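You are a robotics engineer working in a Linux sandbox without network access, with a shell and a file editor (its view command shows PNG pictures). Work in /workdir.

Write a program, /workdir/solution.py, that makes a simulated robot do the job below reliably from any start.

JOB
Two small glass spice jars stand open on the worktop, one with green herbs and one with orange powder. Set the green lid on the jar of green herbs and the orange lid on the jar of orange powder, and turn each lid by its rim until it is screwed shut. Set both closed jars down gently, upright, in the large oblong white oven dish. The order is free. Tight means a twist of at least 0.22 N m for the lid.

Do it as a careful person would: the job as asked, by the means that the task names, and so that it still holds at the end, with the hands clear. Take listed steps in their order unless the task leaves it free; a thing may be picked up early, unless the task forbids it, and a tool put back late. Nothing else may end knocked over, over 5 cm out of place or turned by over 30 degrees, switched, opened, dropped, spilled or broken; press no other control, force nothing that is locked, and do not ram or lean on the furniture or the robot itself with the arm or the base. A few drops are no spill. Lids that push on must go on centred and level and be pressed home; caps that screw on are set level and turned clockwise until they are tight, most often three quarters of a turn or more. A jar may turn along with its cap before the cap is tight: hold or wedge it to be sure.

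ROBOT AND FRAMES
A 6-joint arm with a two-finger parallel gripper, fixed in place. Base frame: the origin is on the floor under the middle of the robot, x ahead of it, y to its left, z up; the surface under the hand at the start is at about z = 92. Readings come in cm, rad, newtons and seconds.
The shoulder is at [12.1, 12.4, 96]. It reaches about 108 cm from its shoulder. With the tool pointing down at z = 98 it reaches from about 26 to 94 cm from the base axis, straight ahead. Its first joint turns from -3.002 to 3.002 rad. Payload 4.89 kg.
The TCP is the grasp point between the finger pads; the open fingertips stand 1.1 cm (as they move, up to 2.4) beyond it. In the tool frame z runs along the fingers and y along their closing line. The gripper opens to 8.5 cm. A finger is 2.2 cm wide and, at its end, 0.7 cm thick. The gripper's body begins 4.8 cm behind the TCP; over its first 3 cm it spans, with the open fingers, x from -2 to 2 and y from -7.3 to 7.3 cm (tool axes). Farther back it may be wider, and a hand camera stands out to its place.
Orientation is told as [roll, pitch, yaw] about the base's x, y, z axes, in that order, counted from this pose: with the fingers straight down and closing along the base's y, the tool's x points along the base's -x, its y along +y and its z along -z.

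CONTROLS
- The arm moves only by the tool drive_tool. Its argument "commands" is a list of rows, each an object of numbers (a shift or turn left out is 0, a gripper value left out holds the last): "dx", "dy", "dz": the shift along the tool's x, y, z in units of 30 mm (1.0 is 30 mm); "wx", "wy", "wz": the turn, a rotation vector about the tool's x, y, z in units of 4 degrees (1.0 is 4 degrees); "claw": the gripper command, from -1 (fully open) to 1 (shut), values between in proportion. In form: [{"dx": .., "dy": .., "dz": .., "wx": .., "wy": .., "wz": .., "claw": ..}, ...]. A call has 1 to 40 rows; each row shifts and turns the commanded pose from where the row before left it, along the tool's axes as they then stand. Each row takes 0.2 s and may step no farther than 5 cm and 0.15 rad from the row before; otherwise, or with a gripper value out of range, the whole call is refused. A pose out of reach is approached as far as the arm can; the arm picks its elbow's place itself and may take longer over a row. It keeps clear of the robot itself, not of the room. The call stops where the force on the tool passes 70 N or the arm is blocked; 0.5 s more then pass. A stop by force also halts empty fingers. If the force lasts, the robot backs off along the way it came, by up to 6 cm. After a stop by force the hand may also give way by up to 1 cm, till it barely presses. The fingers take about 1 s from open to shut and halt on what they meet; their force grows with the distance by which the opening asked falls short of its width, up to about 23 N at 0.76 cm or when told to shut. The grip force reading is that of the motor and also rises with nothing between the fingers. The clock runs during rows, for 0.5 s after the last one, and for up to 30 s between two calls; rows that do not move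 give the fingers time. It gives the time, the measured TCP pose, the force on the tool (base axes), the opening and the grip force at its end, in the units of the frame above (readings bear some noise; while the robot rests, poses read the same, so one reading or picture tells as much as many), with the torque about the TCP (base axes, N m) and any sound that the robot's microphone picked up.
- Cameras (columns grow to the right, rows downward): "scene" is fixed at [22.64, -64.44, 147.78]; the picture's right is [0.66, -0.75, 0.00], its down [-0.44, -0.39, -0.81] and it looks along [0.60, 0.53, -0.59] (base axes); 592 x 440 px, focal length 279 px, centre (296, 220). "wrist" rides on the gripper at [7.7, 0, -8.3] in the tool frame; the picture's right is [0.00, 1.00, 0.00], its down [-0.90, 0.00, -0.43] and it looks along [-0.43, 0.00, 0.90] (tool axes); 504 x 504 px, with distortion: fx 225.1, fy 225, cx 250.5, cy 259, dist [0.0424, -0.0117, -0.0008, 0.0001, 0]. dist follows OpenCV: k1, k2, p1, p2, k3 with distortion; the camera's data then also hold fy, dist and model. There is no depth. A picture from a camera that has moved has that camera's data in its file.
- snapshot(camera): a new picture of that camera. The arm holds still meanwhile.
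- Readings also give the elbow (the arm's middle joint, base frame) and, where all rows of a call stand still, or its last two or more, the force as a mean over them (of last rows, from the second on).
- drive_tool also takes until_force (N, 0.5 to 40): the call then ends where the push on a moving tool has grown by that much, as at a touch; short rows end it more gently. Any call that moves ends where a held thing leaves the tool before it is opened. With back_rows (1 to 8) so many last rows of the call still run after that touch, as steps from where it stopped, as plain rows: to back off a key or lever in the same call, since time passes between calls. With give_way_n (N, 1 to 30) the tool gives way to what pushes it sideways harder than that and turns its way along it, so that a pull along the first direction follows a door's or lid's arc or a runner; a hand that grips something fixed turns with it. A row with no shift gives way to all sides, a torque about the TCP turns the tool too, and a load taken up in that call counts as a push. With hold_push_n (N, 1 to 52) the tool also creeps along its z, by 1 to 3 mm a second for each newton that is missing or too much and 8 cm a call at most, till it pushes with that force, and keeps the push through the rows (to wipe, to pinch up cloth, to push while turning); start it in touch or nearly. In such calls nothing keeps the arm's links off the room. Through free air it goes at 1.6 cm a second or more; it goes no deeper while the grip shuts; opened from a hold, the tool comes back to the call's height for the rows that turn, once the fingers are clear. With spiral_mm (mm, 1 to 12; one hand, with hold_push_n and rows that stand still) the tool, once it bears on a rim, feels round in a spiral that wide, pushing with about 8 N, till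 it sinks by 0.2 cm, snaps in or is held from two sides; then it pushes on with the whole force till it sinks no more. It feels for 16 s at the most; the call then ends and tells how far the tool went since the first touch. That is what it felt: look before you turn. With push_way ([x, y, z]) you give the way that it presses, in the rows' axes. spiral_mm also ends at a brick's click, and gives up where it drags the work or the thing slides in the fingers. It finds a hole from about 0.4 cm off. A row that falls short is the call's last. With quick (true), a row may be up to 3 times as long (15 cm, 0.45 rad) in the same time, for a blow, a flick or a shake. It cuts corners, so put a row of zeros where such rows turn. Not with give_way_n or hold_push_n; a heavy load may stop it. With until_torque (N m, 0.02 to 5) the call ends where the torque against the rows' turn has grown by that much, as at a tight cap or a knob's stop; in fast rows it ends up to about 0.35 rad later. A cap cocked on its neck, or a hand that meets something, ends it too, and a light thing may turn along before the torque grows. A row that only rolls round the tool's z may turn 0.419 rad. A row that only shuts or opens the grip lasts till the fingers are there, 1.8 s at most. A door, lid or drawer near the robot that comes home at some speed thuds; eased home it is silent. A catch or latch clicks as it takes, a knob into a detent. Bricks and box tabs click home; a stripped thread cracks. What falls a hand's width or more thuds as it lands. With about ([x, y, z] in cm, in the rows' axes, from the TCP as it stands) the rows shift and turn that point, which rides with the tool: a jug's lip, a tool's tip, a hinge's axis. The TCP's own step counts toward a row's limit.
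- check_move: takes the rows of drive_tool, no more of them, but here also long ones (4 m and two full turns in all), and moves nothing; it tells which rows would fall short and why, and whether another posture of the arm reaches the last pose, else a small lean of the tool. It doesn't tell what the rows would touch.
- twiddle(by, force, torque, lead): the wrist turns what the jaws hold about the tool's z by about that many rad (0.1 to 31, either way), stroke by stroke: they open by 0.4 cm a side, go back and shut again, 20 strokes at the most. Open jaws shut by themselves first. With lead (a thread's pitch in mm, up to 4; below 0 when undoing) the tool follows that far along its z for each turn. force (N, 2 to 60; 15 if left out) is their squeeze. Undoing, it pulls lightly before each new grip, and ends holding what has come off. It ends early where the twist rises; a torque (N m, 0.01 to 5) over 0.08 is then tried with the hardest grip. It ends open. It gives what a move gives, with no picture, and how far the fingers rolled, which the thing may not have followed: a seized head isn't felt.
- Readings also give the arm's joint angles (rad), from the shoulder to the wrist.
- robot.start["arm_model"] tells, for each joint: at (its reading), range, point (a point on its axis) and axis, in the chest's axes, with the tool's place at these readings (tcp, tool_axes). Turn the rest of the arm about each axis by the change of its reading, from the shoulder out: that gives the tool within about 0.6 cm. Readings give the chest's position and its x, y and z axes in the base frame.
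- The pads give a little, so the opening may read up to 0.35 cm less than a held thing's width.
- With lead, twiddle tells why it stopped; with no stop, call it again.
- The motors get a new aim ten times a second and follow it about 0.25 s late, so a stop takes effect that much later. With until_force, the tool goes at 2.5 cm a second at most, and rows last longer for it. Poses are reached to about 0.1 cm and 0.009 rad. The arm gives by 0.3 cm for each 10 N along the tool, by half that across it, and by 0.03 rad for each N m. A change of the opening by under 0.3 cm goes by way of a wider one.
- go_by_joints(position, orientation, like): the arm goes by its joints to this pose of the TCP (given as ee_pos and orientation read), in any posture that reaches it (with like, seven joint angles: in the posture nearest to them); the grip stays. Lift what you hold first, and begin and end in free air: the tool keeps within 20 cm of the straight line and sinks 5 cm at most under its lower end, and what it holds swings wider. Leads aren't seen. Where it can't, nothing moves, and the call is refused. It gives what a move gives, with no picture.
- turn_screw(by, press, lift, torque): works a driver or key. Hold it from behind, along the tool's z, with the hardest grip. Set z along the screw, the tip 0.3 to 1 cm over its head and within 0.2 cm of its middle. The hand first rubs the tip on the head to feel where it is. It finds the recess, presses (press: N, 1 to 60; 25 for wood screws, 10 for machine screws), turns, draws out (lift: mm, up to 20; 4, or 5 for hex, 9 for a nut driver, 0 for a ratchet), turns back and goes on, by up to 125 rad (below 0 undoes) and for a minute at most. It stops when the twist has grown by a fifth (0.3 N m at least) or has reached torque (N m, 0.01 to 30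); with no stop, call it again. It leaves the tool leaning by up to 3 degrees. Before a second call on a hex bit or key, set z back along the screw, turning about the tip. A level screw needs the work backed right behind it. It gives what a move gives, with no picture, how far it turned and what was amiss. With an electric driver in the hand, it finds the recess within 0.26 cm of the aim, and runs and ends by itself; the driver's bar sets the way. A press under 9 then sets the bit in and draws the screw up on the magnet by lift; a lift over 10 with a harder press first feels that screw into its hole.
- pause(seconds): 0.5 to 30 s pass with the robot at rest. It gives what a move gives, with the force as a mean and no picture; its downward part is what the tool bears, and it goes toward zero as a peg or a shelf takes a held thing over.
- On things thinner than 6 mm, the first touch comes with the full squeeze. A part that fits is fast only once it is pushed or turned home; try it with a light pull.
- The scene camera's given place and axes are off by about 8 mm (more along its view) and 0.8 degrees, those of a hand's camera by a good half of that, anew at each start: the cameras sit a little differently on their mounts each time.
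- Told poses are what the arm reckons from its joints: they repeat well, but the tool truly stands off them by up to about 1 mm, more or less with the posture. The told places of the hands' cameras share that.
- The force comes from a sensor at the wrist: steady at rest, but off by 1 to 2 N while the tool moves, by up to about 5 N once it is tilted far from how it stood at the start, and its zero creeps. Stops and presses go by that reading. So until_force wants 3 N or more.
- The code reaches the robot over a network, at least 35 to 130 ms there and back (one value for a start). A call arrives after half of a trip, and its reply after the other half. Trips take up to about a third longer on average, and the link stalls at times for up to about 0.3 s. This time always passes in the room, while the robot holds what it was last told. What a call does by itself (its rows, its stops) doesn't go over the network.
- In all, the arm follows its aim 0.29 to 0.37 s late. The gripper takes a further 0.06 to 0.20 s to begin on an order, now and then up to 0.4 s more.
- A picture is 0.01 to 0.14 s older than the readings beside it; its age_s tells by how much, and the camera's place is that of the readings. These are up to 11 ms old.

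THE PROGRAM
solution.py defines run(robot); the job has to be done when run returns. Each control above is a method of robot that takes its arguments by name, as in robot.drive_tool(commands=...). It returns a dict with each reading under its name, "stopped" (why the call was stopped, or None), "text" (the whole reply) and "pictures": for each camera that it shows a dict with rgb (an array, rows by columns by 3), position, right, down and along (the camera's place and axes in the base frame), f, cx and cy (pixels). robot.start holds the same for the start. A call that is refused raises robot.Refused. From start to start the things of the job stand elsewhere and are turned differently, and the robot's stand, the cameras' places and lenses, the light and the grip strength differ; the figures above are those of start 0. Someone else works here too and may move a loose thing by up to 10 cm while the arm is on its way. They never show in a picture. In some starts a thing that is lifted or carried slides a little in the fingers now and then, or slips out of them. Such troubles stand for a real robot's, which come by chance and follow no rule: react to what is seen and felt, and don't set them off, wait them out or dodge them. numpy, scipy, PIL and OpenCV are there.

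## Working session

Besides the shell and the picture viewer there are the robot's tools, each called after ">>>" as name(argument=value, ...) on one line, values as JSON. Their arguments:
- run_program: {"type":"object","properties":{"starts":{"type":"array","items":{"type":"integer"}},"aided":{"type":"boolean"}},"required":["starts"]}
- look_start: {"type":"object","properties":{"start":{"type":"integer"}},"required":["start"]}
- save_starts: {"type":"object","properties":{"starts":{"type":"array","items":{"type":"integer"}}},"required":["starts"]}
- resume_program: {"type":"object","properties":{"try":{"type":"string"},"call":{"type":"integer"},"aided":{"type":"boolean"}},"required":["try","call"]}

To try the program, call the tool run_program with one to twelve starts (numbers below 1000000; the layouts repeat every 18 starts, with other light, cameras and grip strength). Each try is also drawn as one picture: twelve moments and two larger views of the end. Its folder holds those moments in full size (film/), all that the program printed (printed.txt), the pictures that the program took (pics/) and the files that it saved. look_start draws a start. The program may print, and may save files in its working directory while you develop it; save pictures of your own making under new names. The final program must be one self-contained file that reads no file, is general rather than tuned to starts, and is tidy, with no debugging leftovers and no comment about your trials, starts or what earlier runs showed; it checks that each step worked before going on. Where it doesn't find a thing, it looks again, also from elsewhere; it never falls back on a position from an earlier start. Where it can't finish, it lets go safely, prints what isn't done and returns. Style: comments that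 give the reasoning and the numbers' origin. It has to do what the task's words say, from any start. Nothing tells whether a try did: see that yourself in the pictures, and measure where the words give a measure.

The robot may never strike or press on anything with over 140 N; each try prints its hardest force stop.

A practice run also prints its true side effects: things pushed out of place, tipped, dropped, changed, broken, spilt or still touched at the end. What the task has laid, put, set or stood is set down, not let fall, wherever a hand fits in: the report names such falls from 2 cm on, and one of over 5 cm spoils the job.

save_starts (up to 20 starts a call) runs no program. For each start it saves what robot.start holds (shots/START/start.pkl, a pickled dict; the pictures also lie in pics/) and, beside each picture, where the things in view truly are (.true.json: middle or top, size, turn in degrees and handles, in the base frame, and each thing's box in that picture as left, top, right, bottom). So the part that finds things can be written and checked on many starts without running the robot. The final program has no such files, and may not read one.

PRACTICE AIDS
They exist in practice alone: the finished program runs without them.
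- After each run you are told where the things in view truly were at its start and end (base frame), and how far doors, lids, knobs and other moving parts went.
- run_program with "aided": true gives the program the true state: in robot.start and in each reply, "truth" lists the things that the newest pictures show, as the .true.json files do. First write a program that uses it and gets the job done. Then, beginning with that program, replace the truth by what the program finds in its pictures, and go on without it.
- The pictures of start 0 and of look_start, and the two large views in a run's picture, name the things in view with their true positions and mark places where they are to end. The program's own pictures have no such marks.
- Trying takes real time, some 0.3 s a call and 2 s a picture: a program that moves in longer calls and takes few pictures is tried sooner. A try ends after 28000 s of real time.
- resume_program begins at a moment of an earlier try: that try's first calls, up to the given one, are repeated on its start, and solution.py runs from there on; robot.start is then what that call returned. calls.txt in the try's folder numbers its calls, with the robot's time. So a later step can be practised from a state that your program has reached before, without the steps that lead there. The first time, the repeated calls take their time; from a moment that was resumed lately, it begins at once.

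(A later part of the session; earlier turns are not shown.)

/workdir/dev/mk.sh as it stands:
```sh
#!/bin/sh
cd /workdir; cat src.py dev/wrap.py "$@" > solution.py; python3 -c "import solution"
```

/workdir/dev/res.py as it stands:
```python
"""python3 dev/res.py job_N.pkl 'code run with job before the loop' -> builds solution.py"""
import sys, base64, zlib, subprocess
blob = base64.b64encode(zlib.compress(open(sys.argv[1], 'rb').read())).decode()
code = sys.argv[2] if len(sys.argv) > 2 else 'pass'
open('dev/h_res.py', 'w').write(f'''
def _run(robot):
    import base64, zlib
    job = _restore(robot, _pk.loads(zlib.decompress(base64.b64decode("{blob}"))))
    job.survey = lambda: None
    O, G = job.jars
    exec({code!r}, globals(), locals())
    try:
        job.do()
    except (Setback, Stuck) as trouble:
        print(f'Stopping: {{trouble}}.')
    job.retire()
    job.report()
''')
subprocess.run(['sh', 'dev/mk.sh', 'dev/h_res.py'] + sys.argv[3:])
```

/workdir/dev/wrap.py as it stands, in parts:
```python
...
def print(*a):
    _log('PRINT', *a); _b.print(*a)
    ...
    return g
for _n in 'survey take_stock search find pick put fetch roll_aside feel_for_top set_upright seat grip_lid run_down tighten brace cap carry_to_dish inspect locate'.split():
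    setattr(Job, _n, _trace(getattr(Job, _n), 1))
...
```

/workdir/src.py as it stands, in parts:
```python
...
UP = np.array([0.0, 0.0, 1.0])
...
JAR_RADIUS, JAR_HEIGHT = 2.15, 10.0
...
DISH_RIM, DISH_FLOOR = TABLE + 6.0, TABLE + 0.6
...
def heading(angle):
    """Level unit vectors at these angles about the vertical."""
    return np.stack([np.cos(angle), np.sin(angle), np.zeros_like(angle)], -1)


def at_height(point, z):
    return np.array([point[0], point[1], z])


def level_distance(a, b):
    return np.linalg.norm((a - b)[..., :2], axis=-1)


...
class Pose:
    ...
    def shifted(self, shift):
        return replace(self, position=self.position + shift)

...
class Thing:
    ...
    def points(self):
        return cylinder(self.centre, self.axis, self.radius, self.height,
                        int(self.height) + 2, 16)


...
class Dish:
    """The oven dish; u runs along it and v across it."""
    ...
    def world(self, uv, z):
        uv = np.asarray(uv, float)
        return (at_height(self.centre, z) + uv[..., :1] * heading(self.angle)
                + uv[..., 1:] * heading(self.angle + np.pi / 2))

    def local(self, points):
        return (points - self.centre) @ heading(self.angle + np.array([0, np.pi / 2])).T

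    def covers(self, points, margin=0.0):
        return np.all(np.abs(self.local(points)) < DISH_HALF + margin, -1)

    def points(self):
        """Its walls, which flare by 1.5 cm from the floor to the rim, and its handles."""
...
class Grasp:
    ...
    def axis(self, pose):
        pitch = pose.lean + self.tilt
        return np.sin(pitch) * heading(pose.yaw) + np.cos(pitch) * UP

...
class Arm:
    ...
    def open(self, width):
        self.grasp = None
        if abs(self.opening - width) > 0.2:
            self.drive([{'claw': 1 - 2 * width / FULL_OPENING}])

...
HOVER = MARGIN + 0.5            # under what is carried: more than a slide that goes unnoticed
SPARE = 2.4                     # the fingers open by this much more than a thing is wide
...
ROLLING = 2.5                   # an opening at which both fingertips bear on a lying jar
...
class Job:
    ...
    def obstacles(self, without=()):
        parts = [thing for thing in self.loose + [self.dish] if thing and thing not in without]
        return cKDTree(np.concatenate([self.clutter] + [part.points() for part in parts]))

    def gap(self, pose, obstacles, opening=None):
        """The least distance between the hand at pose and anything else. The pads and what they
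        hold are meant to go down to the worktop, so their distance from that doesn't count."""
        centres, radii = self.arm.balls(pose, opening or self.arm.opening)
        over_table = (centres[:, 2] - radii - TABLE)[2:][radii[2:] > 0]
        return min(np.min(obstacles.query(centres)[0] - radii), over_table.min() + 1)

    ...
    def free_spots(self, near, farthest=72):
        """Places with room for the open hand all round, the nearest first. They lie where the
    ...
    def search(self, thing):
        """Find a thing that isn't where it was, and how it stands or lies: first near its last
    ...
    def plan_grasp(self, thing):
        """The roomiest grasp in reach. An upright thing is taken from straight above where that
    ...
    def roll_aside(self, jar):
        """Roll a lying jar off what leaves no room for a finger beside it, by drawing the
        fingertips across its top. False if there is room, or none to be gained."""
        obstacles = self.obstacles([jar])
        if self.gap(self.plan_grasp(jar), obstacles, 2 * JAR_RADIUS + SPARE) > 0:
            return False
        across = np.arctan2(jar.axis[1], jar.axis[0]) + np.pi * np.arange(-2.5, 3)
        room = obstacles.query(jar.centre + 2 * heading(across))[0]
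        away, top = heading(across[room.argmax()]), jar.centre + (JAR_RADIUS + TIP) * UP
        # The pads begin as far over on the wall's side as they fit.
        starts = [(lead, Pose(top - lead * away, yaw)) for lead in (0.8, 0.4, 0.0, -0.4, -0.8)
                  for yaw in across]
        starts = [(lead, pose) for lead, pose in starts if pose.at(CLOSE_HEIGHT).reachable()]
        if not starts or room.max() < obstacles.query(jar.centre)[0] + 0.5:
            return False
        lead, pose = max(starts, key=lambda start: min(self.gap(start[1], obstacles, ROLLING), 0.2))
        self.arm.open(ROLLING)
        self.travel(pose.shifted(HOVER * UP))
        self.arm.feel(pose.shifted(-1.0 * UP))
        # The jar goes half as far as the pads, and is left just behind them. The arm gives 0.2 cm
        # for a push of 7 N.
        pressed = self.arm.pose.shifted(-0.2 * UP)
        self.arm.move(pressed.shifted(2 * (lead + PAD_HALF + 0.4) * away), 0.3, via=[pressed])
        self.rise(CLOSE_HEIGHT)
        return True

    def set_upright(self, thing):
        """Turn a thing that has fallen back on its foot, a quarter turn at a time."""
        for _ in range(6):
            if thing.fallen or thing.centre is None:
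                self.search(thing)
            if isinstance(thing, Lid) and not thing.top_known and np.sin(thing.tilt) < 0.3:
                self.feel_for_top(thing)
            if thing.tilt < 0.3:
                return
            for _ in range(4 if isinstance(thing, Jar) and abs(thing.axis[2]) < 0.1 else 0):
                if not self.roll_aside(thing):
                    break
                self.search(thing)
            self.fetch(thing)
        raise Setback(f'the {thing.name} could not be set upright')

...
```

```bash
cd /workdir && grep -v "snap\|rim \[\|fit_lid\|weigh" runs/085_start108/log.txt | cut -c1-200 | sed -n 1,75p
```

```text
 STATE 0
 #1 1 t 472.5 72.05 -32.87 107.61 o -0.007 0.009 -2.044 F 0.2 1.4 0.0 M -0.2 0.02 0.0 op 6.73 0.0 j6 1.396 
 > set_upright <jar of orange powder [ 72.05 -32.93 105.7 ] ax[-0.   -0.01  1.  ]>
  > search <jar of orange powder [ 72.05 -32.93 105.7 ] ax[-0.   -0.01  1.  ]>
   #2 3 t 473.9 72.04 -32.85 118.01 o 0.0 0.007 -2.042 F -0.5 0.5 0.4 M -0.08 -0.08 0.0 op 6.73 0.1 j6 1.396 
   #3 6 t 475.8 72.1 -32.93 118.01 o -0.005 -0.001 -2.744 F 0.7 1.1 -0.9 M -0.17 0.08 0.01 op 6.73 0.1 j6 2.1 
   #5 18 t 480.2 72.12 -32.93 118.03 o 0.004 -0.005 -0.646 F 0.3 0.8 0.4 M -0.13 0.03 0.01 op 6.73 0.1 j6 -0.002 
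   #7 18 t 484.6 72.08 -32.94 118.0 o 0.002 0.004 1.458 F 0.4 0.8 0.0 M -0.12 0.04 0.02 op 6.73 0.1 j6 -2.101 
   > locate [V1,V2,V3] <jar of orange powder [ 72.05 -32.93 105.7 ] ax[-0.   -0.01  1.  ]>
   < locate True
  > roll_aside <jar of orange powder [ 66.25 -27.95  94.15] ax[-0.89  0.45  0.  ]>
   = plan_grasp <jar of orange powder [ 66.25 -27.95  94.15] ax[-0.89  0.45  0.  ]> -> P([ 64.89 -27.26  95.07] y-0.47 l-0.79)
   #9 1 t 487.0 72.08 -32.94 118.0 o 0.002 0.004 1.456 F 0.2 0.6 -0.3 M -0.09 0.02 0.03 op 2.51 0.1 j6 -2.1 
   #10 30 t 493.7 65.83 -28.74 118.0 o 0.002 0.001 -2.039 F 0.2 0.8 0.1 M -0.11 0.01 0.01 op 2.51 0.1 j6 1.388  s 66.3 -28.4 94.2 -121.0 90
   #11 34 until_f=6.00 t 501.2 65.87 -28.74 101.01 o 0.0 0.002 -2.047 F 0.4 0.5 0.3 M -0.08 0.03 0.03 op 2.51 0.1 j6 1.396  s 66.3 -28.4 94.2 -121.0 90
   #12 24 until_f=4.00 t 506.0 65.8 -28.68 98.58 o 0.002 0.002 -2.047 F 0.7 0.4 0.9 M -0.08 0.08 0.03 op 2.51 0.4 j6 1.396 STOP21: force on tool  s 66.2 -28.5 94.1 -123.0 90
   #13 17 t 510.1 67.92 -24.59 98.38 o -0.007 -0.005 -2.038 F 0.1 -0.2 2.5 M -0.03 -0.03 0.02 op 2.51 0.1 j6 1.459  s 67.3 -26.6 94.1 60.0 91
   #14 3 t 511.4 67.9 -24.56 107.16 o 0.002 0.002 -2.039 F 0.4 0.6 0.0 M -0.1 0.04 0.0 op 2.51 0.0 j6 1.457  s 67.3 -26.6 94.1 60.0 91
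  < roll_aside True
  > search <jar of orange powder [ 66.25 -27.95  94.15] ax[-0.89  0.45  0.  ]>
   #15 3 t 512.7 67.88 -24.55 117.99 o 0.002 0.0 -2.039 F -0.2 0.0 -0.4 M -0.01 -0.03 0.01 op 2.51 0.0 j6 1.457  s 67.3 -26.6 94.1 60.0 91
   #16 6 t 514.6 66.27 -27.96 117.99 o -0.002 0.004 -2.735 F 0.2 1.0 0.3 M -0.14 0.03 0.02 op 2.51 0.0 j6 2.096  s 67.3 -26.6 94.1 60.0 91
   #18 18 t 519.0 66.26 -27.96 118.02 o -0.006 -0.002 -0.642 F -0.2 1.1 0.1 M -0.16 -0.04 0.03 op 2.51 0.0 j6 0.007  s 67.3 -26.6 94.1 60.0 91
   #20 18 t 523.4 66.25 -27.96 117.99 o 0.005 0.003 1.468 F -0.1 1.0 -0.2 M -0.15 -0.03 0.02 op 2.51 0.1 j6 -2.103  s 67.3 -26.6 94.1 60.0 91
   > locate [V4,V5,V6] <jar of orange powder [ 66.25 -27.95  94.15] ax[-0.89  0.45  0.  ]>
   < locate True
  > roll_aside <jar of orange powder [ 67.04 -26.57  94.15] ax[-0.83  0.55  0.  ]>
   = plan_grasp <jar of orange powder [ 67.04 -26.57  94.15] ax[-0.83  0.55  0.  ]> -> P([ 65.78 -25.73  95.07] y-0.59 l-0.79)
   #22 31 t 530.9 66.64 -27.23 118.01 o 0.004 0.005 -2.161 F 0.3 0.6 0.4 M -0.09 0.04 0.02 op 2.51 0.0 j6 1.532  s 67.3 -26.6 94.1 60.0 91
   #23 34 until_f=6.00 t 538.4 66.62 -27.16 100.98 o -0.003 0.0 -2.159 F -0.5 0.6 1.2 M -0.1 -0.1 0.03 op 2.51 0.1 j6 1.534  s 67.3 -26.6 94.1 60.0 91
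   #24 23 until_f=4.00 t 542.9 66.64 -27.18 98.59 o -0.002 0.0 -2.15 F -0.1 1.2 0.9 M -0.18 -0.03 0.02 op 2.51 0.1 j6 1.525 STOP20: force on tool  s 67.3 -26.6 94.1 60.0 91
   #25 17 t 547.0 69.07 -23.31 98.55 o 0.0 -0.002 -2.15 F -1.7 1.1 2.6 M -0.09 0.01 0.0 op 2.51 0.0 j6 1.597  s 68.5 -24.6 94.1 59.0 90
   #26 3 t 548.3 69.1 -23.28 107.02 o 0.0 0.0 -2.15 F -0.2 0.0 -0.3 M -0.01 -0.04 0.01 op 2.51 0.1 j6 1.597  s 68.5 -24.6 94.2 60.0 90
  < roll_aside True
  > search <jar of orange powder [ 67.04 -26.57  94.15] ax[-0.83  0.55  0.  ]>
   #27 3 t 549.6 69.12 -23.23 118.0 o 0.0 0.0 -2.15 F -0.4 0.8 -0.1 M -0.12 -0.07 0.01 op 2.51 0.1 j6 1.597  s 68.5 -24.6 94.2 60.0 90
   #28 5 t 551.3 67.01 -26.62 118.0 o -0.002 0.003 -2.714 F 0.0 0.9 0.7 M -0.15 0.0 0.01 op 2.51 0.0 j6 2.098  s 68.5 -24.6 94.2 60.0 90
   #30 18 t 555.7 67.0 -26.64 117.98 o -0.003 -0.004 -0.609 F -0.4 1.2 0.3 M -0.19 -0.08 0.01 op 2.51 0.1 j6 -0.003  s 68.5 -24.6 94.2 60.0 90
   #32 18 t 560.1 67.01 -26.64 117.99 o 0.0 0.002 1.486 F 0.3 0.9 -0.3 M -0.14 0.02 0.02 op 2.51 0.1 j6 -2.098  s 68.5 -24.6 94.2 60.0 90
   > locate [V7,V8,V9] <jar of orange powder [ 67.04 -26.57  94.15] ax[-0.83  0.55  0.  ]>
   < locate True
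  > roll_aside <jar of orange powder [ 68.46 -24.24  94.15] ax[-0.88  0.47  0.  ]>
   = plan_grasp <jar of orange powder [ 68.46 -24.24  94.15] ax[-0.88  0.47  0.  ]> -> P([ 67.12 -23.54  95.07] y-0.49 l-0.79)
  < roll_aside False
  > fetch <jar of orange powder [ 68.46 -24.24  94.15] ax[-0.88  0.47  0.  ]>
   > pick <jar of orange powder [ 68.46 -24.24  94.15] ax[-0.88  0.47  0.  ]>
    #34 1 t 562.2 67.01 -26.64 117.99 o 0.0 0.002 1.484 F 0.0 1.1 -0.2 M -0.16 -0.04 0.02 op 6.76 0.0 j6 -2.098  s 68.5 -24.6 94.2 60.0 90
    = plan_grasp <jar of orange powder [ 68.46 -24.24  94.15] ax[-0.88  0.47  0.  ]> -> P([ 67.12 -23.54  95.07] y-0.49 l-0.79)
    > find <jar of orange powder [ 68.46 -24.24  94.15] ax[-0.88  0.47  0.  ]> -0.49
     #35 17 t 566.4 71.85 -25.47 117.98 o 0.0 0.002 -0.485 F -0.7 0.8 -0.3 M -0.14 -0.12 0.03 op 6.76 0.1 j6 -0.075 
     #36 3 t 567.6 71.83 -25.61 107.23 o 0.0 0.003 -0.483 F 0.6 1.0 0.1 M -0.17 0.07 0.02 op 6.76 0.0 j6 -0.079 
     = pinpoint V10 <jar of orange powder [ 68.46 -24.24  94.15] ax[-0.88  0.47  0.  ]> -> [[ 64.68 -22.22  94.15],True]
    = plan_grasp <jar of orange powder [ 68.48 -24.22  94.15] ax[-0.88  0.47  0.  ]> -> P([ 67.14 -23.52  95.07] y-0.49 l-0.79)
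    #38 7 t 570.0 67.16 -23.49 107.23 o -0.004 -0.788 -0.48 F 0.3 -0.9 -0.6 M 0.06 -0.05 0.01 op 6.76 0.2 j6 -0.089  s 68.5 -24.6 94.2 60.0 90 l 64.7 -22.3 94.2 -120.0 90
    #39 15 until_f=6.00 t 573.7 67.12 -23.48 99.78 o 0.011 -0.787 -0.496 F -0.1 0.0 -0.9 M -0.05 -0.12 -0.04 op 6.76 0.1 j6 -0.079  s 68.5 -24.6 94.2 60.0 90 l 64.7 -22.3 94.2 -120.0 90
    #40 10 until_f=6.00 t 576.4 67.15 -23.58 95.1 o -0.007 -0.785 -0.483 F -0.6 -0.2 0.2 M 0.02 -0.06 -0.01 op 6.76 0.0 j6 -0.084  s 68.5 -24.6 94.2 60.0 90 l 64.7 -22.3 94.2 -120.0 90
     #41 1 t 577.3 67.12 -23.46 95.59 o 0.001 -0.778 -0.49 F -0.2 -0.4 -0.3 M 0.01 -0.08 -0.02 op 6.76 0.0 j6 -0.08  s 68.5 -24.6 94.2 60.0 90 l 64.7 -22.3 94.2 -120.0 90
     #42 2 t 578.4 67.12 -23.57 95.13 o 0.0 -0.792 -0.48 F -0.4 -0.3 0.0 M 0.01 -0.06 0.0 op 6.76 0.0 j6 -0.089  s 68.5 -24.6 94.2 60.0 90 l 64.7 -22.3 94.2 -120.0 90
     #43 4 t 579.9 67.12 -23.57 95.13 o 0.0 -0.792 -0.48 F -0.7 -0.5 -0.3 M 0.02 -0.12 0.03 op 6.76 0.2 j6 -0.089  s 68.5 -24.6 94.2 60.0 90 l 64.7 -22.3 94.2 -120.0 90
     #44 1 t 580.8 67.22 -23.41 95.63 o 0.002 -0.78 -0.489 F -0.7 -0.3 0.2 M 0.05 -0.08 0.0 op 6.76 0.1 j6 -0.08  s 68.5 -24.6 94.2 60.0 90 l 64.7 -22.3 94.2 -120.0 90
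     #45 2 t 582.0 67.13 -23.56 95.07 o 0.0 -0.793 -0.487 F -0.7 -0.5 0.7 M 0.08 -0.04 0.01 op 6.76 0.0 j6 -0.084  s 68.5 -24.6 94.2 60.0 90 l 64.7 -22.3 94.2 -120.0 90
     #46 4 t 583.5 67.13 -23.56 95.09 o 0.0 -0.791 -0.487 F -0.3 -0.4 0.2 M 0.05 -0.04 0.0 op 6.76 0.0 j6 -0.084  s 68.5 -24.6 94.2 60.0 90 l 64.7 -22.3 94.2 -120.0 90
     #47 1 t 584.4 67.1 -23.55 95.66 o 0.002 -0.78 -0.489 F 0.0 -0.1 -0.6 M -0.02 -0.08 -0.06 op 6.76 0.0 j6 -0.084  s 68.5 -24.6 94.2 60.0 90 l 64.7 -22.3 94.2 -120.0 90
     #48 2 t 585.5 67.14 -23.51 95.11 o -0.009 -0.785 -0.481 F 0.0 -0.3 -0.3 M 0.0 -0.04 -0.03 op 6.76 0.0 j6 -0.086  s 68.5 -24.6 94.2 60.0 90 l 64.7 -22.3 94.2 -120.0 90
     #49 4 t 587.0 67.13 -23.52 95.1 o -0.007 -0.785 -0.481 F 0.0 -0.1 0.2 M 0.01 -0.01 -0.05 op 6.76 0.1 j6 -0.086  s 68.5 -24.6 94.2 60.0 90 l 64.7 -22.3 94.2 -120.0 90
    #50 1 t 589.1 67.11 -23.54 95.11 o -0.004 -0.791 -0.482 F -0.2 -0.7 0.3 M 0.09 -0.02 0.02 op 4.19 19.8 j6 -0.089  s 68.6 -24.4 94.1 61.0 90 l 64.7 -22.2 94.1 -118.0 90
      #51 3 t 590.4 67.19 -23.43 97.67 o 0.007 -0.782 -0.487 F 0.0 0.0 -1.9 M -0.03 -0.05 -0.07 op 4.15 20.3 j6 -0.084  s 68.7 -24.3 96.7 61.0 90 l 64.8 -22.1 96.7 -119.0 90
      #52 3 t 591.7 67.13 -23.54 97.03 o -0.003 -0.787 -0.48 F 0.1 -0.2 -0.7 M 0.07 0.07 -0.03 op 4.15 20.4 j6 -0.089  s 68.7 -24.4 96.0 61.0 90 l 64.7 -22.3 96.0 -118.0 90
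      #53 4 t 593.2 67.14 -23.54 97.03 o -0.003 -0.787 -0.48 F -0.2 0.0 -1.0 M 0.03 0.02 -0.03 op 4.15 21.1 j6 -0.089  s 68.7 -24.4 96.0 61.0 90 l 64.7 -22.3 96.0 -118.0 90
    = bears_jar 0.01 True -> True
   < pick True
   > put a16
    = plan_put a16 -> P([ 66.71 -21.66  98.73] y-0.75 l0.79)
    #54 2 t 594.7 67.18 -23.58 101.26 o -0.003 -0.787 -0.48 F -0.6 -0.5 -2.3 M 0.0 -0.15 0.0 op 4.15 20.6 j6 -0.089  s 68.7 -24.4 100.3 61.0 90 l 64.8 -22.3 100.2 -118.0 90
    #55 14 t 598.2 66.58 -21.62 101.22 o -0.002 0.783 -0.747 F 0.9 3.3 -0.4 M -0.45 0.02 0.36 op 4.15 20.3 j6 0.11  s 65.8 -21.0 99.5 64.0 1 l 65.9 -20.9 103.9 -175.0 1
```

```bash
cd /workdir && cat > dev/sweep_roll.py <<'EOF'
import sys, pickle, numpy as np, importlib.util, types
sys.path.insert(0, '.')
import src
from src import *
np.set_printoptions(precision=2, suppress=True)
class R: pass
def load(p):
    d = pickle.load(open(p, 'rb')); r = R(); r.start = d['reading']
    job = Job(r)
    for k in ('mount', 'camera_offset', 'clutter', 'room', 'blocked'): setattr(job, k, d[k])
    job.dish = Dish(*d['dish'])
    for j, (a, b) in zip(job.jars, d['jars']): j.__dict__.update(a); j.lid.__dict__.update(b)
    return job
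def simulate(job, jar, verbose=False):
    """kinematic stand-in for the rolls"""
    rec = {}
    job.arm.open = lambda w: None
    job.travel = lambda p: rec.update(pose=p.shifted(-HOVER * UP))
    job.arm.feel = lambda p: True
    job.rise = lambda z: None
    def move(goal, step, via): rec['shift'] = goal.position - via[0].position
    job.arm.move = move
    n = 0; worst = 9
    for n in range(5):
        if n == 4 or not job.roll_aside(jar): break
        g = job.gap(rec['pose'], job.obstacles([jar]), ROLLING)
        g2 = job.gap(rec['pose'].shifted(rec['shift']), job.obstacles([jar]), ROLLING)
        worst = min(worst, g, g2)
        if verbose: print('  roll', rec['pose'].position, round(rec['pose'].yaw, 2), rec['shift'], round(g, 2), round(g2, 2))
        jar.centre = jar.centre + rec['shift'] / 2
    p = job.plan_grasp(jar)
    return n, job.gap(p, job.obstacles([jar]), 2 * JAR_RADIUS + SPARE), worst, p
if __name__ == '__main__':
    job = load('runs/083_start57/job_524.pkl'); O, G = job.jars
    print(job.dish, job.dish.local(G.centre), job.dish.local(O.centre))
    print(simulate(job, G, True))
    rng = np.random.default_rng(0); res = []
    while len(res) < 60:
        uv = rng.uniform(-1, 1, 2) * [12, 8]; a = rng.uniform(0, 2 * np.pi)
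        G.centre, G.axis = job.dish.world(uv, DISH_FLOOR + JAR_RADIUS), heading(a)
        pts = G.points()
        if not job.dish.covers(pts, -1.5).all() or level_distance(pts, O.centre).min() < JAR_RADIUS: continue
        try:
            g0 = job.gap(job.plan_grasp(G), job.obstacles([G]), 6.7)
            n, g, w, p = simulate(job, G)
        except Stuck as e: print(uv, e); continue
        res.append((g0, g))
        if g0 < 0: print(uv, round(np.degrees(a - job.dish.angle)) % 180, 'g0 %.1f rolls %d g %.1f rollgap %.1f' % (g0, n, g, w), job.dish.local(G.centre), round(p.lean, 2))
    res = np.array(res); print((res < 0).mean(0), (res < -1).mean(0))
EOF
time python3 dev/sweep_roll.py
```

```text
Dish(centre=array([ 51.53, -53.18,   0.  ]), angle=np.float64(0.03188771646176254)) [10.2  -0.39] [-4.82  0.92]
  roll [ 62.5  -52.97  99.16] -2.8 [-4.33 -1.55  0.  ] 1.97 5.42
(1, np.float64(0.4545155958810325), np.float64(1.9666511866049312), Pose(position=array([ 59.67, -54.27,  96.01]), yaw=np.float64(-1.2268401885210438), lean=np.float64(-0.2617993877991494)))
[-7.78  5.81] 13 g0 -0.8 rolls 0 g -0.8 rollgap 9.0 [-7.78  5.81] -0.26
[-3.93 -5.6 ] 160 g0 -1.1 rolls 0 g -1.1 rollgap 9.0 [-3.93 -5.6 ] 0.79
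[-2.29 -4.82] 31 g0 -1.0 rolls 0 g -1.0 rollgap 9.0 [-2.29 -4.82] -0.79
[10.77 -0.64] 91 g0 -1.0 rolls 2 g 1.6 rollgap 1.8 [ 6.18 -0.72] 0.52
[-0.06  0.47] 101 g0 -0.7 rolls 1 g 0.6 rollgap 0.3 [2.2  0.91] 0.52
[ 1.88 -4.89] 8 g0 -0.4 rolls 0 g -0.4 rollgap 9.0 [ 1.88 -4.89] 0.0
[ 0.56 -6.58] 172 g0 -1.0 rolls 1 g -0.3 rollgap 0.6 [ 0.9 -4.3] 0.0
[-10.27  -0.  ] 86 g0 -1.6 rolls 0 g -1.6 rollgap 9.0 [-10.27  -0.  ] 0.79
[-9.77  1.26] 69 g0 -1.3 rolls 0 g -1.3 rollgap 9.0 [-9.77  1.26] -0.79
[4.89 5.14] 172 g0 -0.4 rolls 1 g 0.9 rollgap 1.1 [4.56 2.86] 0.52
[11.38  0.06] 89 g0 -1.1 rolls 2 g 1.1 rollgap 1.2 [6.78 0.11] 0.52
[0.77 5.01] 177 g0 -0.4 rolls 0 g -0.4 rollgap 9.0 [0.77 5.01] 0.0
[ 9.63 -2.53] 84 g0 -0.5 rolls 1 g 0.5 rollgap 2.8 [ 7.34 -2.3 ] -0.26
[-5.85 -6.84] 5 g0 -1.1 rolls 1 g -1.4 rollgap 0.2 [-6.04 -4.54] 0.79
[ 1.92 -4.94] 169 g0 -0.4 rolls 1 g 0.6 rollgap 0.5 [ 2.34 -2.68] 0.26
[ 0.48 -0.59] 101 g0 -0.8 rolls 1 g 0.8 rollgap 0.3 [ 2.74 -0.14] 0.52
[0.75 5.46] 173 g0 -0.8 rolls 0 g -0.8 rollgap 9.0 [0.75 5.46] 0.0
[-0.58 -3.87] 54 g0 -1.1 rolls 1 g 0.4 rollgap 1.6 [ 1.29 -5.21] -0.79
[-8.02  4.91] 6 g0 -1.5 rolls 0 g -1.5 rollgap 9.0 [-8.02  4.91] 0.79
[0.32 0.18] [0.15 0.08]
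real	0m4.993s
user	0m4.746s
sys	0m0.134s
```

```bash
cd /workdir && python3 - <<'EOF'
s = open('src.py').read()
def rep(a, b):
    global s
    assert s.count(a) == 1, (s.count(a), a)
    s = s.replace(a, b)
rep('''        """Roll a lying jar off what leaves no room for a finger beside it, by drawing the
        fingertips across its top. False if there is room, or none to be gained."""
        obstacles = self.obstacles([jar])
        if self.gap(self.plan_grasp(jar), obstacles, 2 * JAR_RADIUS + SPARE) > 0:
            return False
''', '''        """Roll a lying jar toward its roomier side, by drawing the fingertips across its top.
        False if no room is to be gained that way."""
        obstacles = self.obstacles([jar])
''')
rep('''    def set_upright(self, thing):
''', '''    def make_room(self, jar):
        """See to it that the fingers fit beside a lying jar: roll it off a wall, and take the
        other jar away if that is near enough to be in the hand's way."""
        for _ in range(6):
            if self.gap(self.plan_grasp(jar), self.obstacles([jar]), 2 * JAR_RADIUS + SPARE) > 0:
                return
            if not self.roll_aside(jar):
                near = [other for other in self.jars if other is not jar and other in self.loose
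                        and not other.fallen and level_distance(other.centre, jar.centre) < 10]
                if not near:
                    return
                self.fetch(near[0])
            self.search(jar)

    def set_upright(self, thing):
''')
rep('''            for _ in range(4 if isinstance(thing, Jar) and abs(thing.axis[2]) < 0.1 else 0):
                if not self.roll_aside(thing):
                    break
                self.search(thing)
''', '''            if isinstance(thing, Jar) and abs(thing.axis[2]) < 0.1:
                self.make_room(thing)
''')
open('src.py', 'w').write(s)
s = open('dev/sweep_roll.py').read()
a, b = s.index('def simulate'), s.index("if __name__")
s = s[:a] + '''def simulate(job, jar, verbose=False):
    rec = dict(n=0, worst=9, f=0)
    job.arm.open = lambda w: None
    job.travel = lambda p: rec.update(pose=p.shifted(-HOVER * UP))
    job.arm.feel = lambda p: True
    job.rise = lambda z: None
    job.search = lambda j: None
    other = job.jars[0]; keep = other.centre
    def fetch(o):
        rec['f'] += 1; rec['worst'] = min(rec['worst'], job.gap(job.plan_grasp(o), job.obstacles([o]), 6.7))
        o.centre = at_height(job.free_spots(o.centre)[0], 97.2)
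    job.fetch = fetch
    def move(goal, step, via):
        shift = goal.position - via[0].position; rec['n'] += 1
        ob = job.obstacles([jar])
        rec['worst'] = min(rec['worst'], job.gap(rec['pose'], ob, ROLLING), job.gap(rec['pose'].shifted(shift), ob, ROLLING))
        jar.centre = jar.centre + shift / 2
    job.arm.move = move
    job.make_room(jar)
    p = job.plan_grasp(jar)
    g = job.gap(p, job.obstacles([jar]), 2 * JAR_RADIUS + SPARE); other.centre = keep
    return rec['n'] + 10 * rec['f'], g, rec['worst'], p
''' + s[b:].replace('< 60', '< 150')
open('dev/sweep_roll.py', 'w').write(s)
EOF
time python3 dev/sweep_roll.py
```

```text
Dish(centre=array([ 51.53, -53.18,   0.  ]), angle=np.float64(0.03188771646176254)) [10.2  -0.39] [-4.82  0.92]
(1, np.float64(0.4545155958810325), np.float64(1.9666511866049312), Pose(position=array([ 59.67, -54.27,  96.01]), yaw=np.float64(-1.2268401885210438), lean=np.float64(-0.2617993877991494)))
[-7.78  5.81] 13 g0 -0.8 rolls 11 g 0.6 rollgap 2.0 [-7.26  3.57] 0.52
[-3.93 -5.6 ] 160 g0 -1.1 rolls 11 g 1.2 rollgap 2.0 [-3.16 -3.43] 0.52
[-2.29 -4.82] 31 g0 -1.0 rolls 10 g 1.1 rollgap 3.1 [-2.29 -4.82] -0.79
[10.77 -0.64] 91 g0 -1.0 rolls 2 g 1.6 rollgap 1.8 [ 6.18 -0.72] 0.52
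[-0.06  0.47] 101 g0 -0.7 rolls 1 g 0.6 rollgap 0.3 [2.2  0.91] 0.52
[ 1.88 -4.89] 8 g0 -0.4 rolls 11 g 0.2 rollgap 3.0 [ 1.58 -2.61] -0.79
[ 0.56 -6.58] 172 g0 -1.0 rolls 12 g 1.2 rollgap 0.6 [ 1.23 -2.03] 0.26
[-10.27  -0.  ] 86 g0 -1.6 rolls 12 g 0.4 rollgap 2.2 [-5.68 -0.32] 0.79
[-9.77  1.26] 69 g0 -1.3 rolls 11 g 0.1 rollgap 2.3 [-7.62  0.44] 0.79
[4.89 5.14] 172 g0 -0.4 rolls 1 g 0.9 rollgap 1.1 [4.56 2.86] 0.52
[11.38  0.06] 89 g0 -1.1 rolls 2 g 1.1 rollgap 1.2 [6.78 0.11] 0.52
[0.77 5.01] 177 g0 -0.4 rolls 11 g 0.1 rollgap 2.8 [0.66 2.71] 0.79
[ 9.63 -2.53] 84 g0 -0.5 rolls 1 g 0.5 rollgap 2.8 [ 7.34 -2.3 ] -0.26
[-5.85 -6.84] 5 g0 -1.1 rolls 12 g 1.3 rollgap 0.2 [-6.22 -2.25] 0.79
[ 1.92 -4.94] 169 g0 -0.4 rolls 1 g 0.6 rollgap 0.5 [ 2.34 -2.68] 0.26
[ 0.48 -0.59] 101 g0 -0.8 rolls 1 g 0.8 rollgap 0.3 [ 2.74 -0.14] 0.52
[0.75 5.46] 173 g0 -0.8 rolls 12 g 0.6 rollgap 2.5 [0.21 0.89] 0.79
[-0.58 -3.87] 54 g0 -1.1 rolls 1 g 0.4 rollgap 1.6 [ 1.29 -5.21] -0.79
[-8.02  4.91] 6 g0 -1.5 rolls 11 g 0.2 rollgap 2.3 [-7.77  2.63] 0.79
[-9.97  1.31] 83 g0 -0.8 rolls 12 g 2.1 rollgap 2.5 [-5.4   0.76] 0.52
[ 0.63 -0.57] 78 g0 -1.0 rolls 2 g 1.9 rollgap 1.2 [ 5.13 -1.5 ] 0.52
[8.44 2.4 ] 97 g0 -0.4 rolls 1 g 2.0 rollgap 4.0 [6.16 2.13] -0.26
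[-10.     2.53] 76 g0 -1.5 rolls 11 g 0.4 rollgap 2.3 [-7.76  1.98] 0.0
[-3.2   5.47] 0 g0 -1.6 rolls 12 g 2.4 rollgap 2.5 [-3.2   0.87] 0.52
[-9.95 -0.82] 103 g0 -1.4 rolls 11 g 0.4 rollgap 2.3 [-7.71 -0.3 ] 0.0
[-0.19  2.75] 132 g0 -1.2 rolls 1 g 0.1 rollgap 0.3 [1.53 4.28] 0.52
[10.56  2.07] 79 g0 -1.4 rolls 2 g 1.7 rollgap 1.8 [6.04 2.92] -0.26
[-10.23   2.93] 106 g0 -1.3 rolls 11 g 0.2 rollgap 2.0 [-8.02  3.56] 0.79
[-0.09 -1.03] 35 g0 -0.8 rolls 2 g 1.0 rollgap 0.5 [ 2.08 -4.14] 0.52
[ 8.4  -3.34] 94 g0 -0.3 rolls 0 g -0.3 rollgap 9.0 [ 8.4  -3.34] 0.79
[ 0.26 -0.05] 86 g0 -1.0 rolls 1 g 0.2 rollgap 1.0 [ 2.56 -0.21] 0.79
[8.8 0.3] 86 g0 -0.3 rolls 1 g 1.5 rollgap 3.7 [6.5  0.47] 0.52
[-3.82  5.19] 162 g0 -1.4 rolls 13 g 0.7 rollgap -0.4 [-4.54  3.01] 0.0
[10.76 -3.  ] 91 g0 -1.1 rolls 2 g 1.8 rollgap 1.8 [ 6.16 -3.05] 0.26
[ 2.44 -5.66] 17 g0 -1.1 rolls 1 g 0.9 rollgap 1.2 [ 1.76 -3.46] 0.52
[9.75 3.25] 73 g0 -0.6 rolls 1 g 0.6 rollgap 2.4 [7.55 3.94] 0.0
[-1.14  4.64] 150 g0 -0.6 rolls 12 g 1.2 rollgap 0.2 [-1.14  4.64] 0.79
[-4.3   5.49] 164 g0 -1.0 rolls 11 g 1.2 rollgap 2.2 [-4.91  3.27] 0.79
[ 5.46 -3.83] 175 g0 -0.0 rolls 1 g 2.0 rollgap 1.9 [ 5.65 -1.54] 0.0
[1.07 2.52] 129 g0 -0.5 rolls 1 g 1.2 rollgap 1.0 [2.86 3.97] 0.52
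[ 5.01 -4.71] 152 g0 -0.1 rolls 1 g 1.2 rollgap 2.6 [ 6.1  -2.68] 0.0
[-3.18 -4.2 ] 30 g0 -1.1 rolls 12 g 1.6 rollgap 0.6 [-3.18 -4.2 ] -0.79
[-5.68 -5.76] 167 g0 -1.1 rolls 11 g 0.3 rollgap 2.0 [-5.17 -3.52] -0.26
[ 9.74 -1.35] 96 g0 -0.6 rolls 1 g 0.5 rollgap 2.7 [ 7.46 -1.58] 0.26
[1.23 1.89] 110 g0 -0.2 rolls 1 g 1.4 rollgap 1.5 [3.39 2.69] 0.52
[ 1.96 -4.78] 167 g0 -0.4 rolls 1 g 0.7 rollgap 0.5 [ 2.46 -2.53] 0.26
[-10.13   2.86] 77 g0 -1.3 rolls 11 g 0.7 rollgap 2.1 [-7.89  2.33] -0.52
[-0.99  4.28] 144 g0 -0.8 rolls 1 g 0.2 rollgap 0.6 [0.35 6.15] 0.79
[-4.22 -3.54] 173 g0 -1.0 rolls 12 g 0.6 rollgap 0.5 [-4.17 -3.14] 0.52
[-2.22 -3.8 ] 25 g0 -0.7 rolls 12 g 1.5 rollgap 1.0 [-2.22 -3.8 ] -0.79
[ 0.78 -0.52] 87 g0 -0.5 rolls 1 g 1.1 rollgap 1.3 [ 3.07 -0.66] 0.52
[-0.26 -6.18] 10 g0 -1.5 rolls 1 g 0.1 rollgap 0.2 [-0.67 -3.92] 0.79
[-3.64  5.39] 167 g0 -1.4 rolls 11 g 0.5 rollgap 2.4 [-4.14  3.14] 0.0
[ 9.79 -2.29] 97 g0 -0.6 rolls 1 g 0.8 rollgap 2.6 [ 7.51 -2.57] -0.26
[0.36 0.01] [0.17 0.  ]
real	0m16.585s
user	0m16.429s
sys	0m0.069s
```

```bash
cd /workdir && cp src.py dev/src_v8.py && sed -i "s/fetch roll_aside/fetch make_room roll_aside/" dev/wrap.py && python3 dev/res.py runs/083_start57/job_508.pkl
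```

```text
(no output)
```

>>> resume_program(try="083_start57", call=508, aided=true)

```text
start 57: the program ran to its end; ended at 1074 s after 125 calls; force stops 0; side effects: none; picture: runs/086_start57/film.png
truly, at the start (base frame, cm): spice jar middle [91.6, -24.2, 97.0], turned -151.0 degrees; spice jar middle [73.1, -18.5, 97.0], turned -172.0 degrees; oven dish middle [52.2, -51.0, 95.0], turned -1.0 degrees
truly, at the end (base frame, cm): spice jar middle [51.8, -57.0, 97.6], turned 93.0 degrees; spice jar middle [46.5, -53.4, 97.6], turned -101.0 degrees; oven dish middle [51.6, -53.3, 95.0], turned 2.0 degrees; lid middle [51.8, -57.0, 102.1], turned -125.0 degrees; lid middle [46.5, -53.4, 102.1], turned 34.0 degrees; sweet pepper tuna can lid middle [88.9, -64.2, 100.2], turned -51.0 degrees; ring-pull sweet pepper tuna can middle [88.9, -64.2, 98.4], turned -51.0 degrees
truly, parts that move: sweet pepper tuna can ring pull turns from 0 (shut) to 95 (open) degrees: -0 at the start, -0 to -0 on the way, -0 at the end; cutlery drawer slides from 0 (shut) to 400 (open) mm: 0 at the start, 0 to 0 on the way, 0 at the end; towel drawer slides from 0 (shut) to 400 (open) mm: 0 at the start, 0 to 0 on the way, 0 at the end
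The jar of orange powder is done.
The jar of green herbs is done.
```

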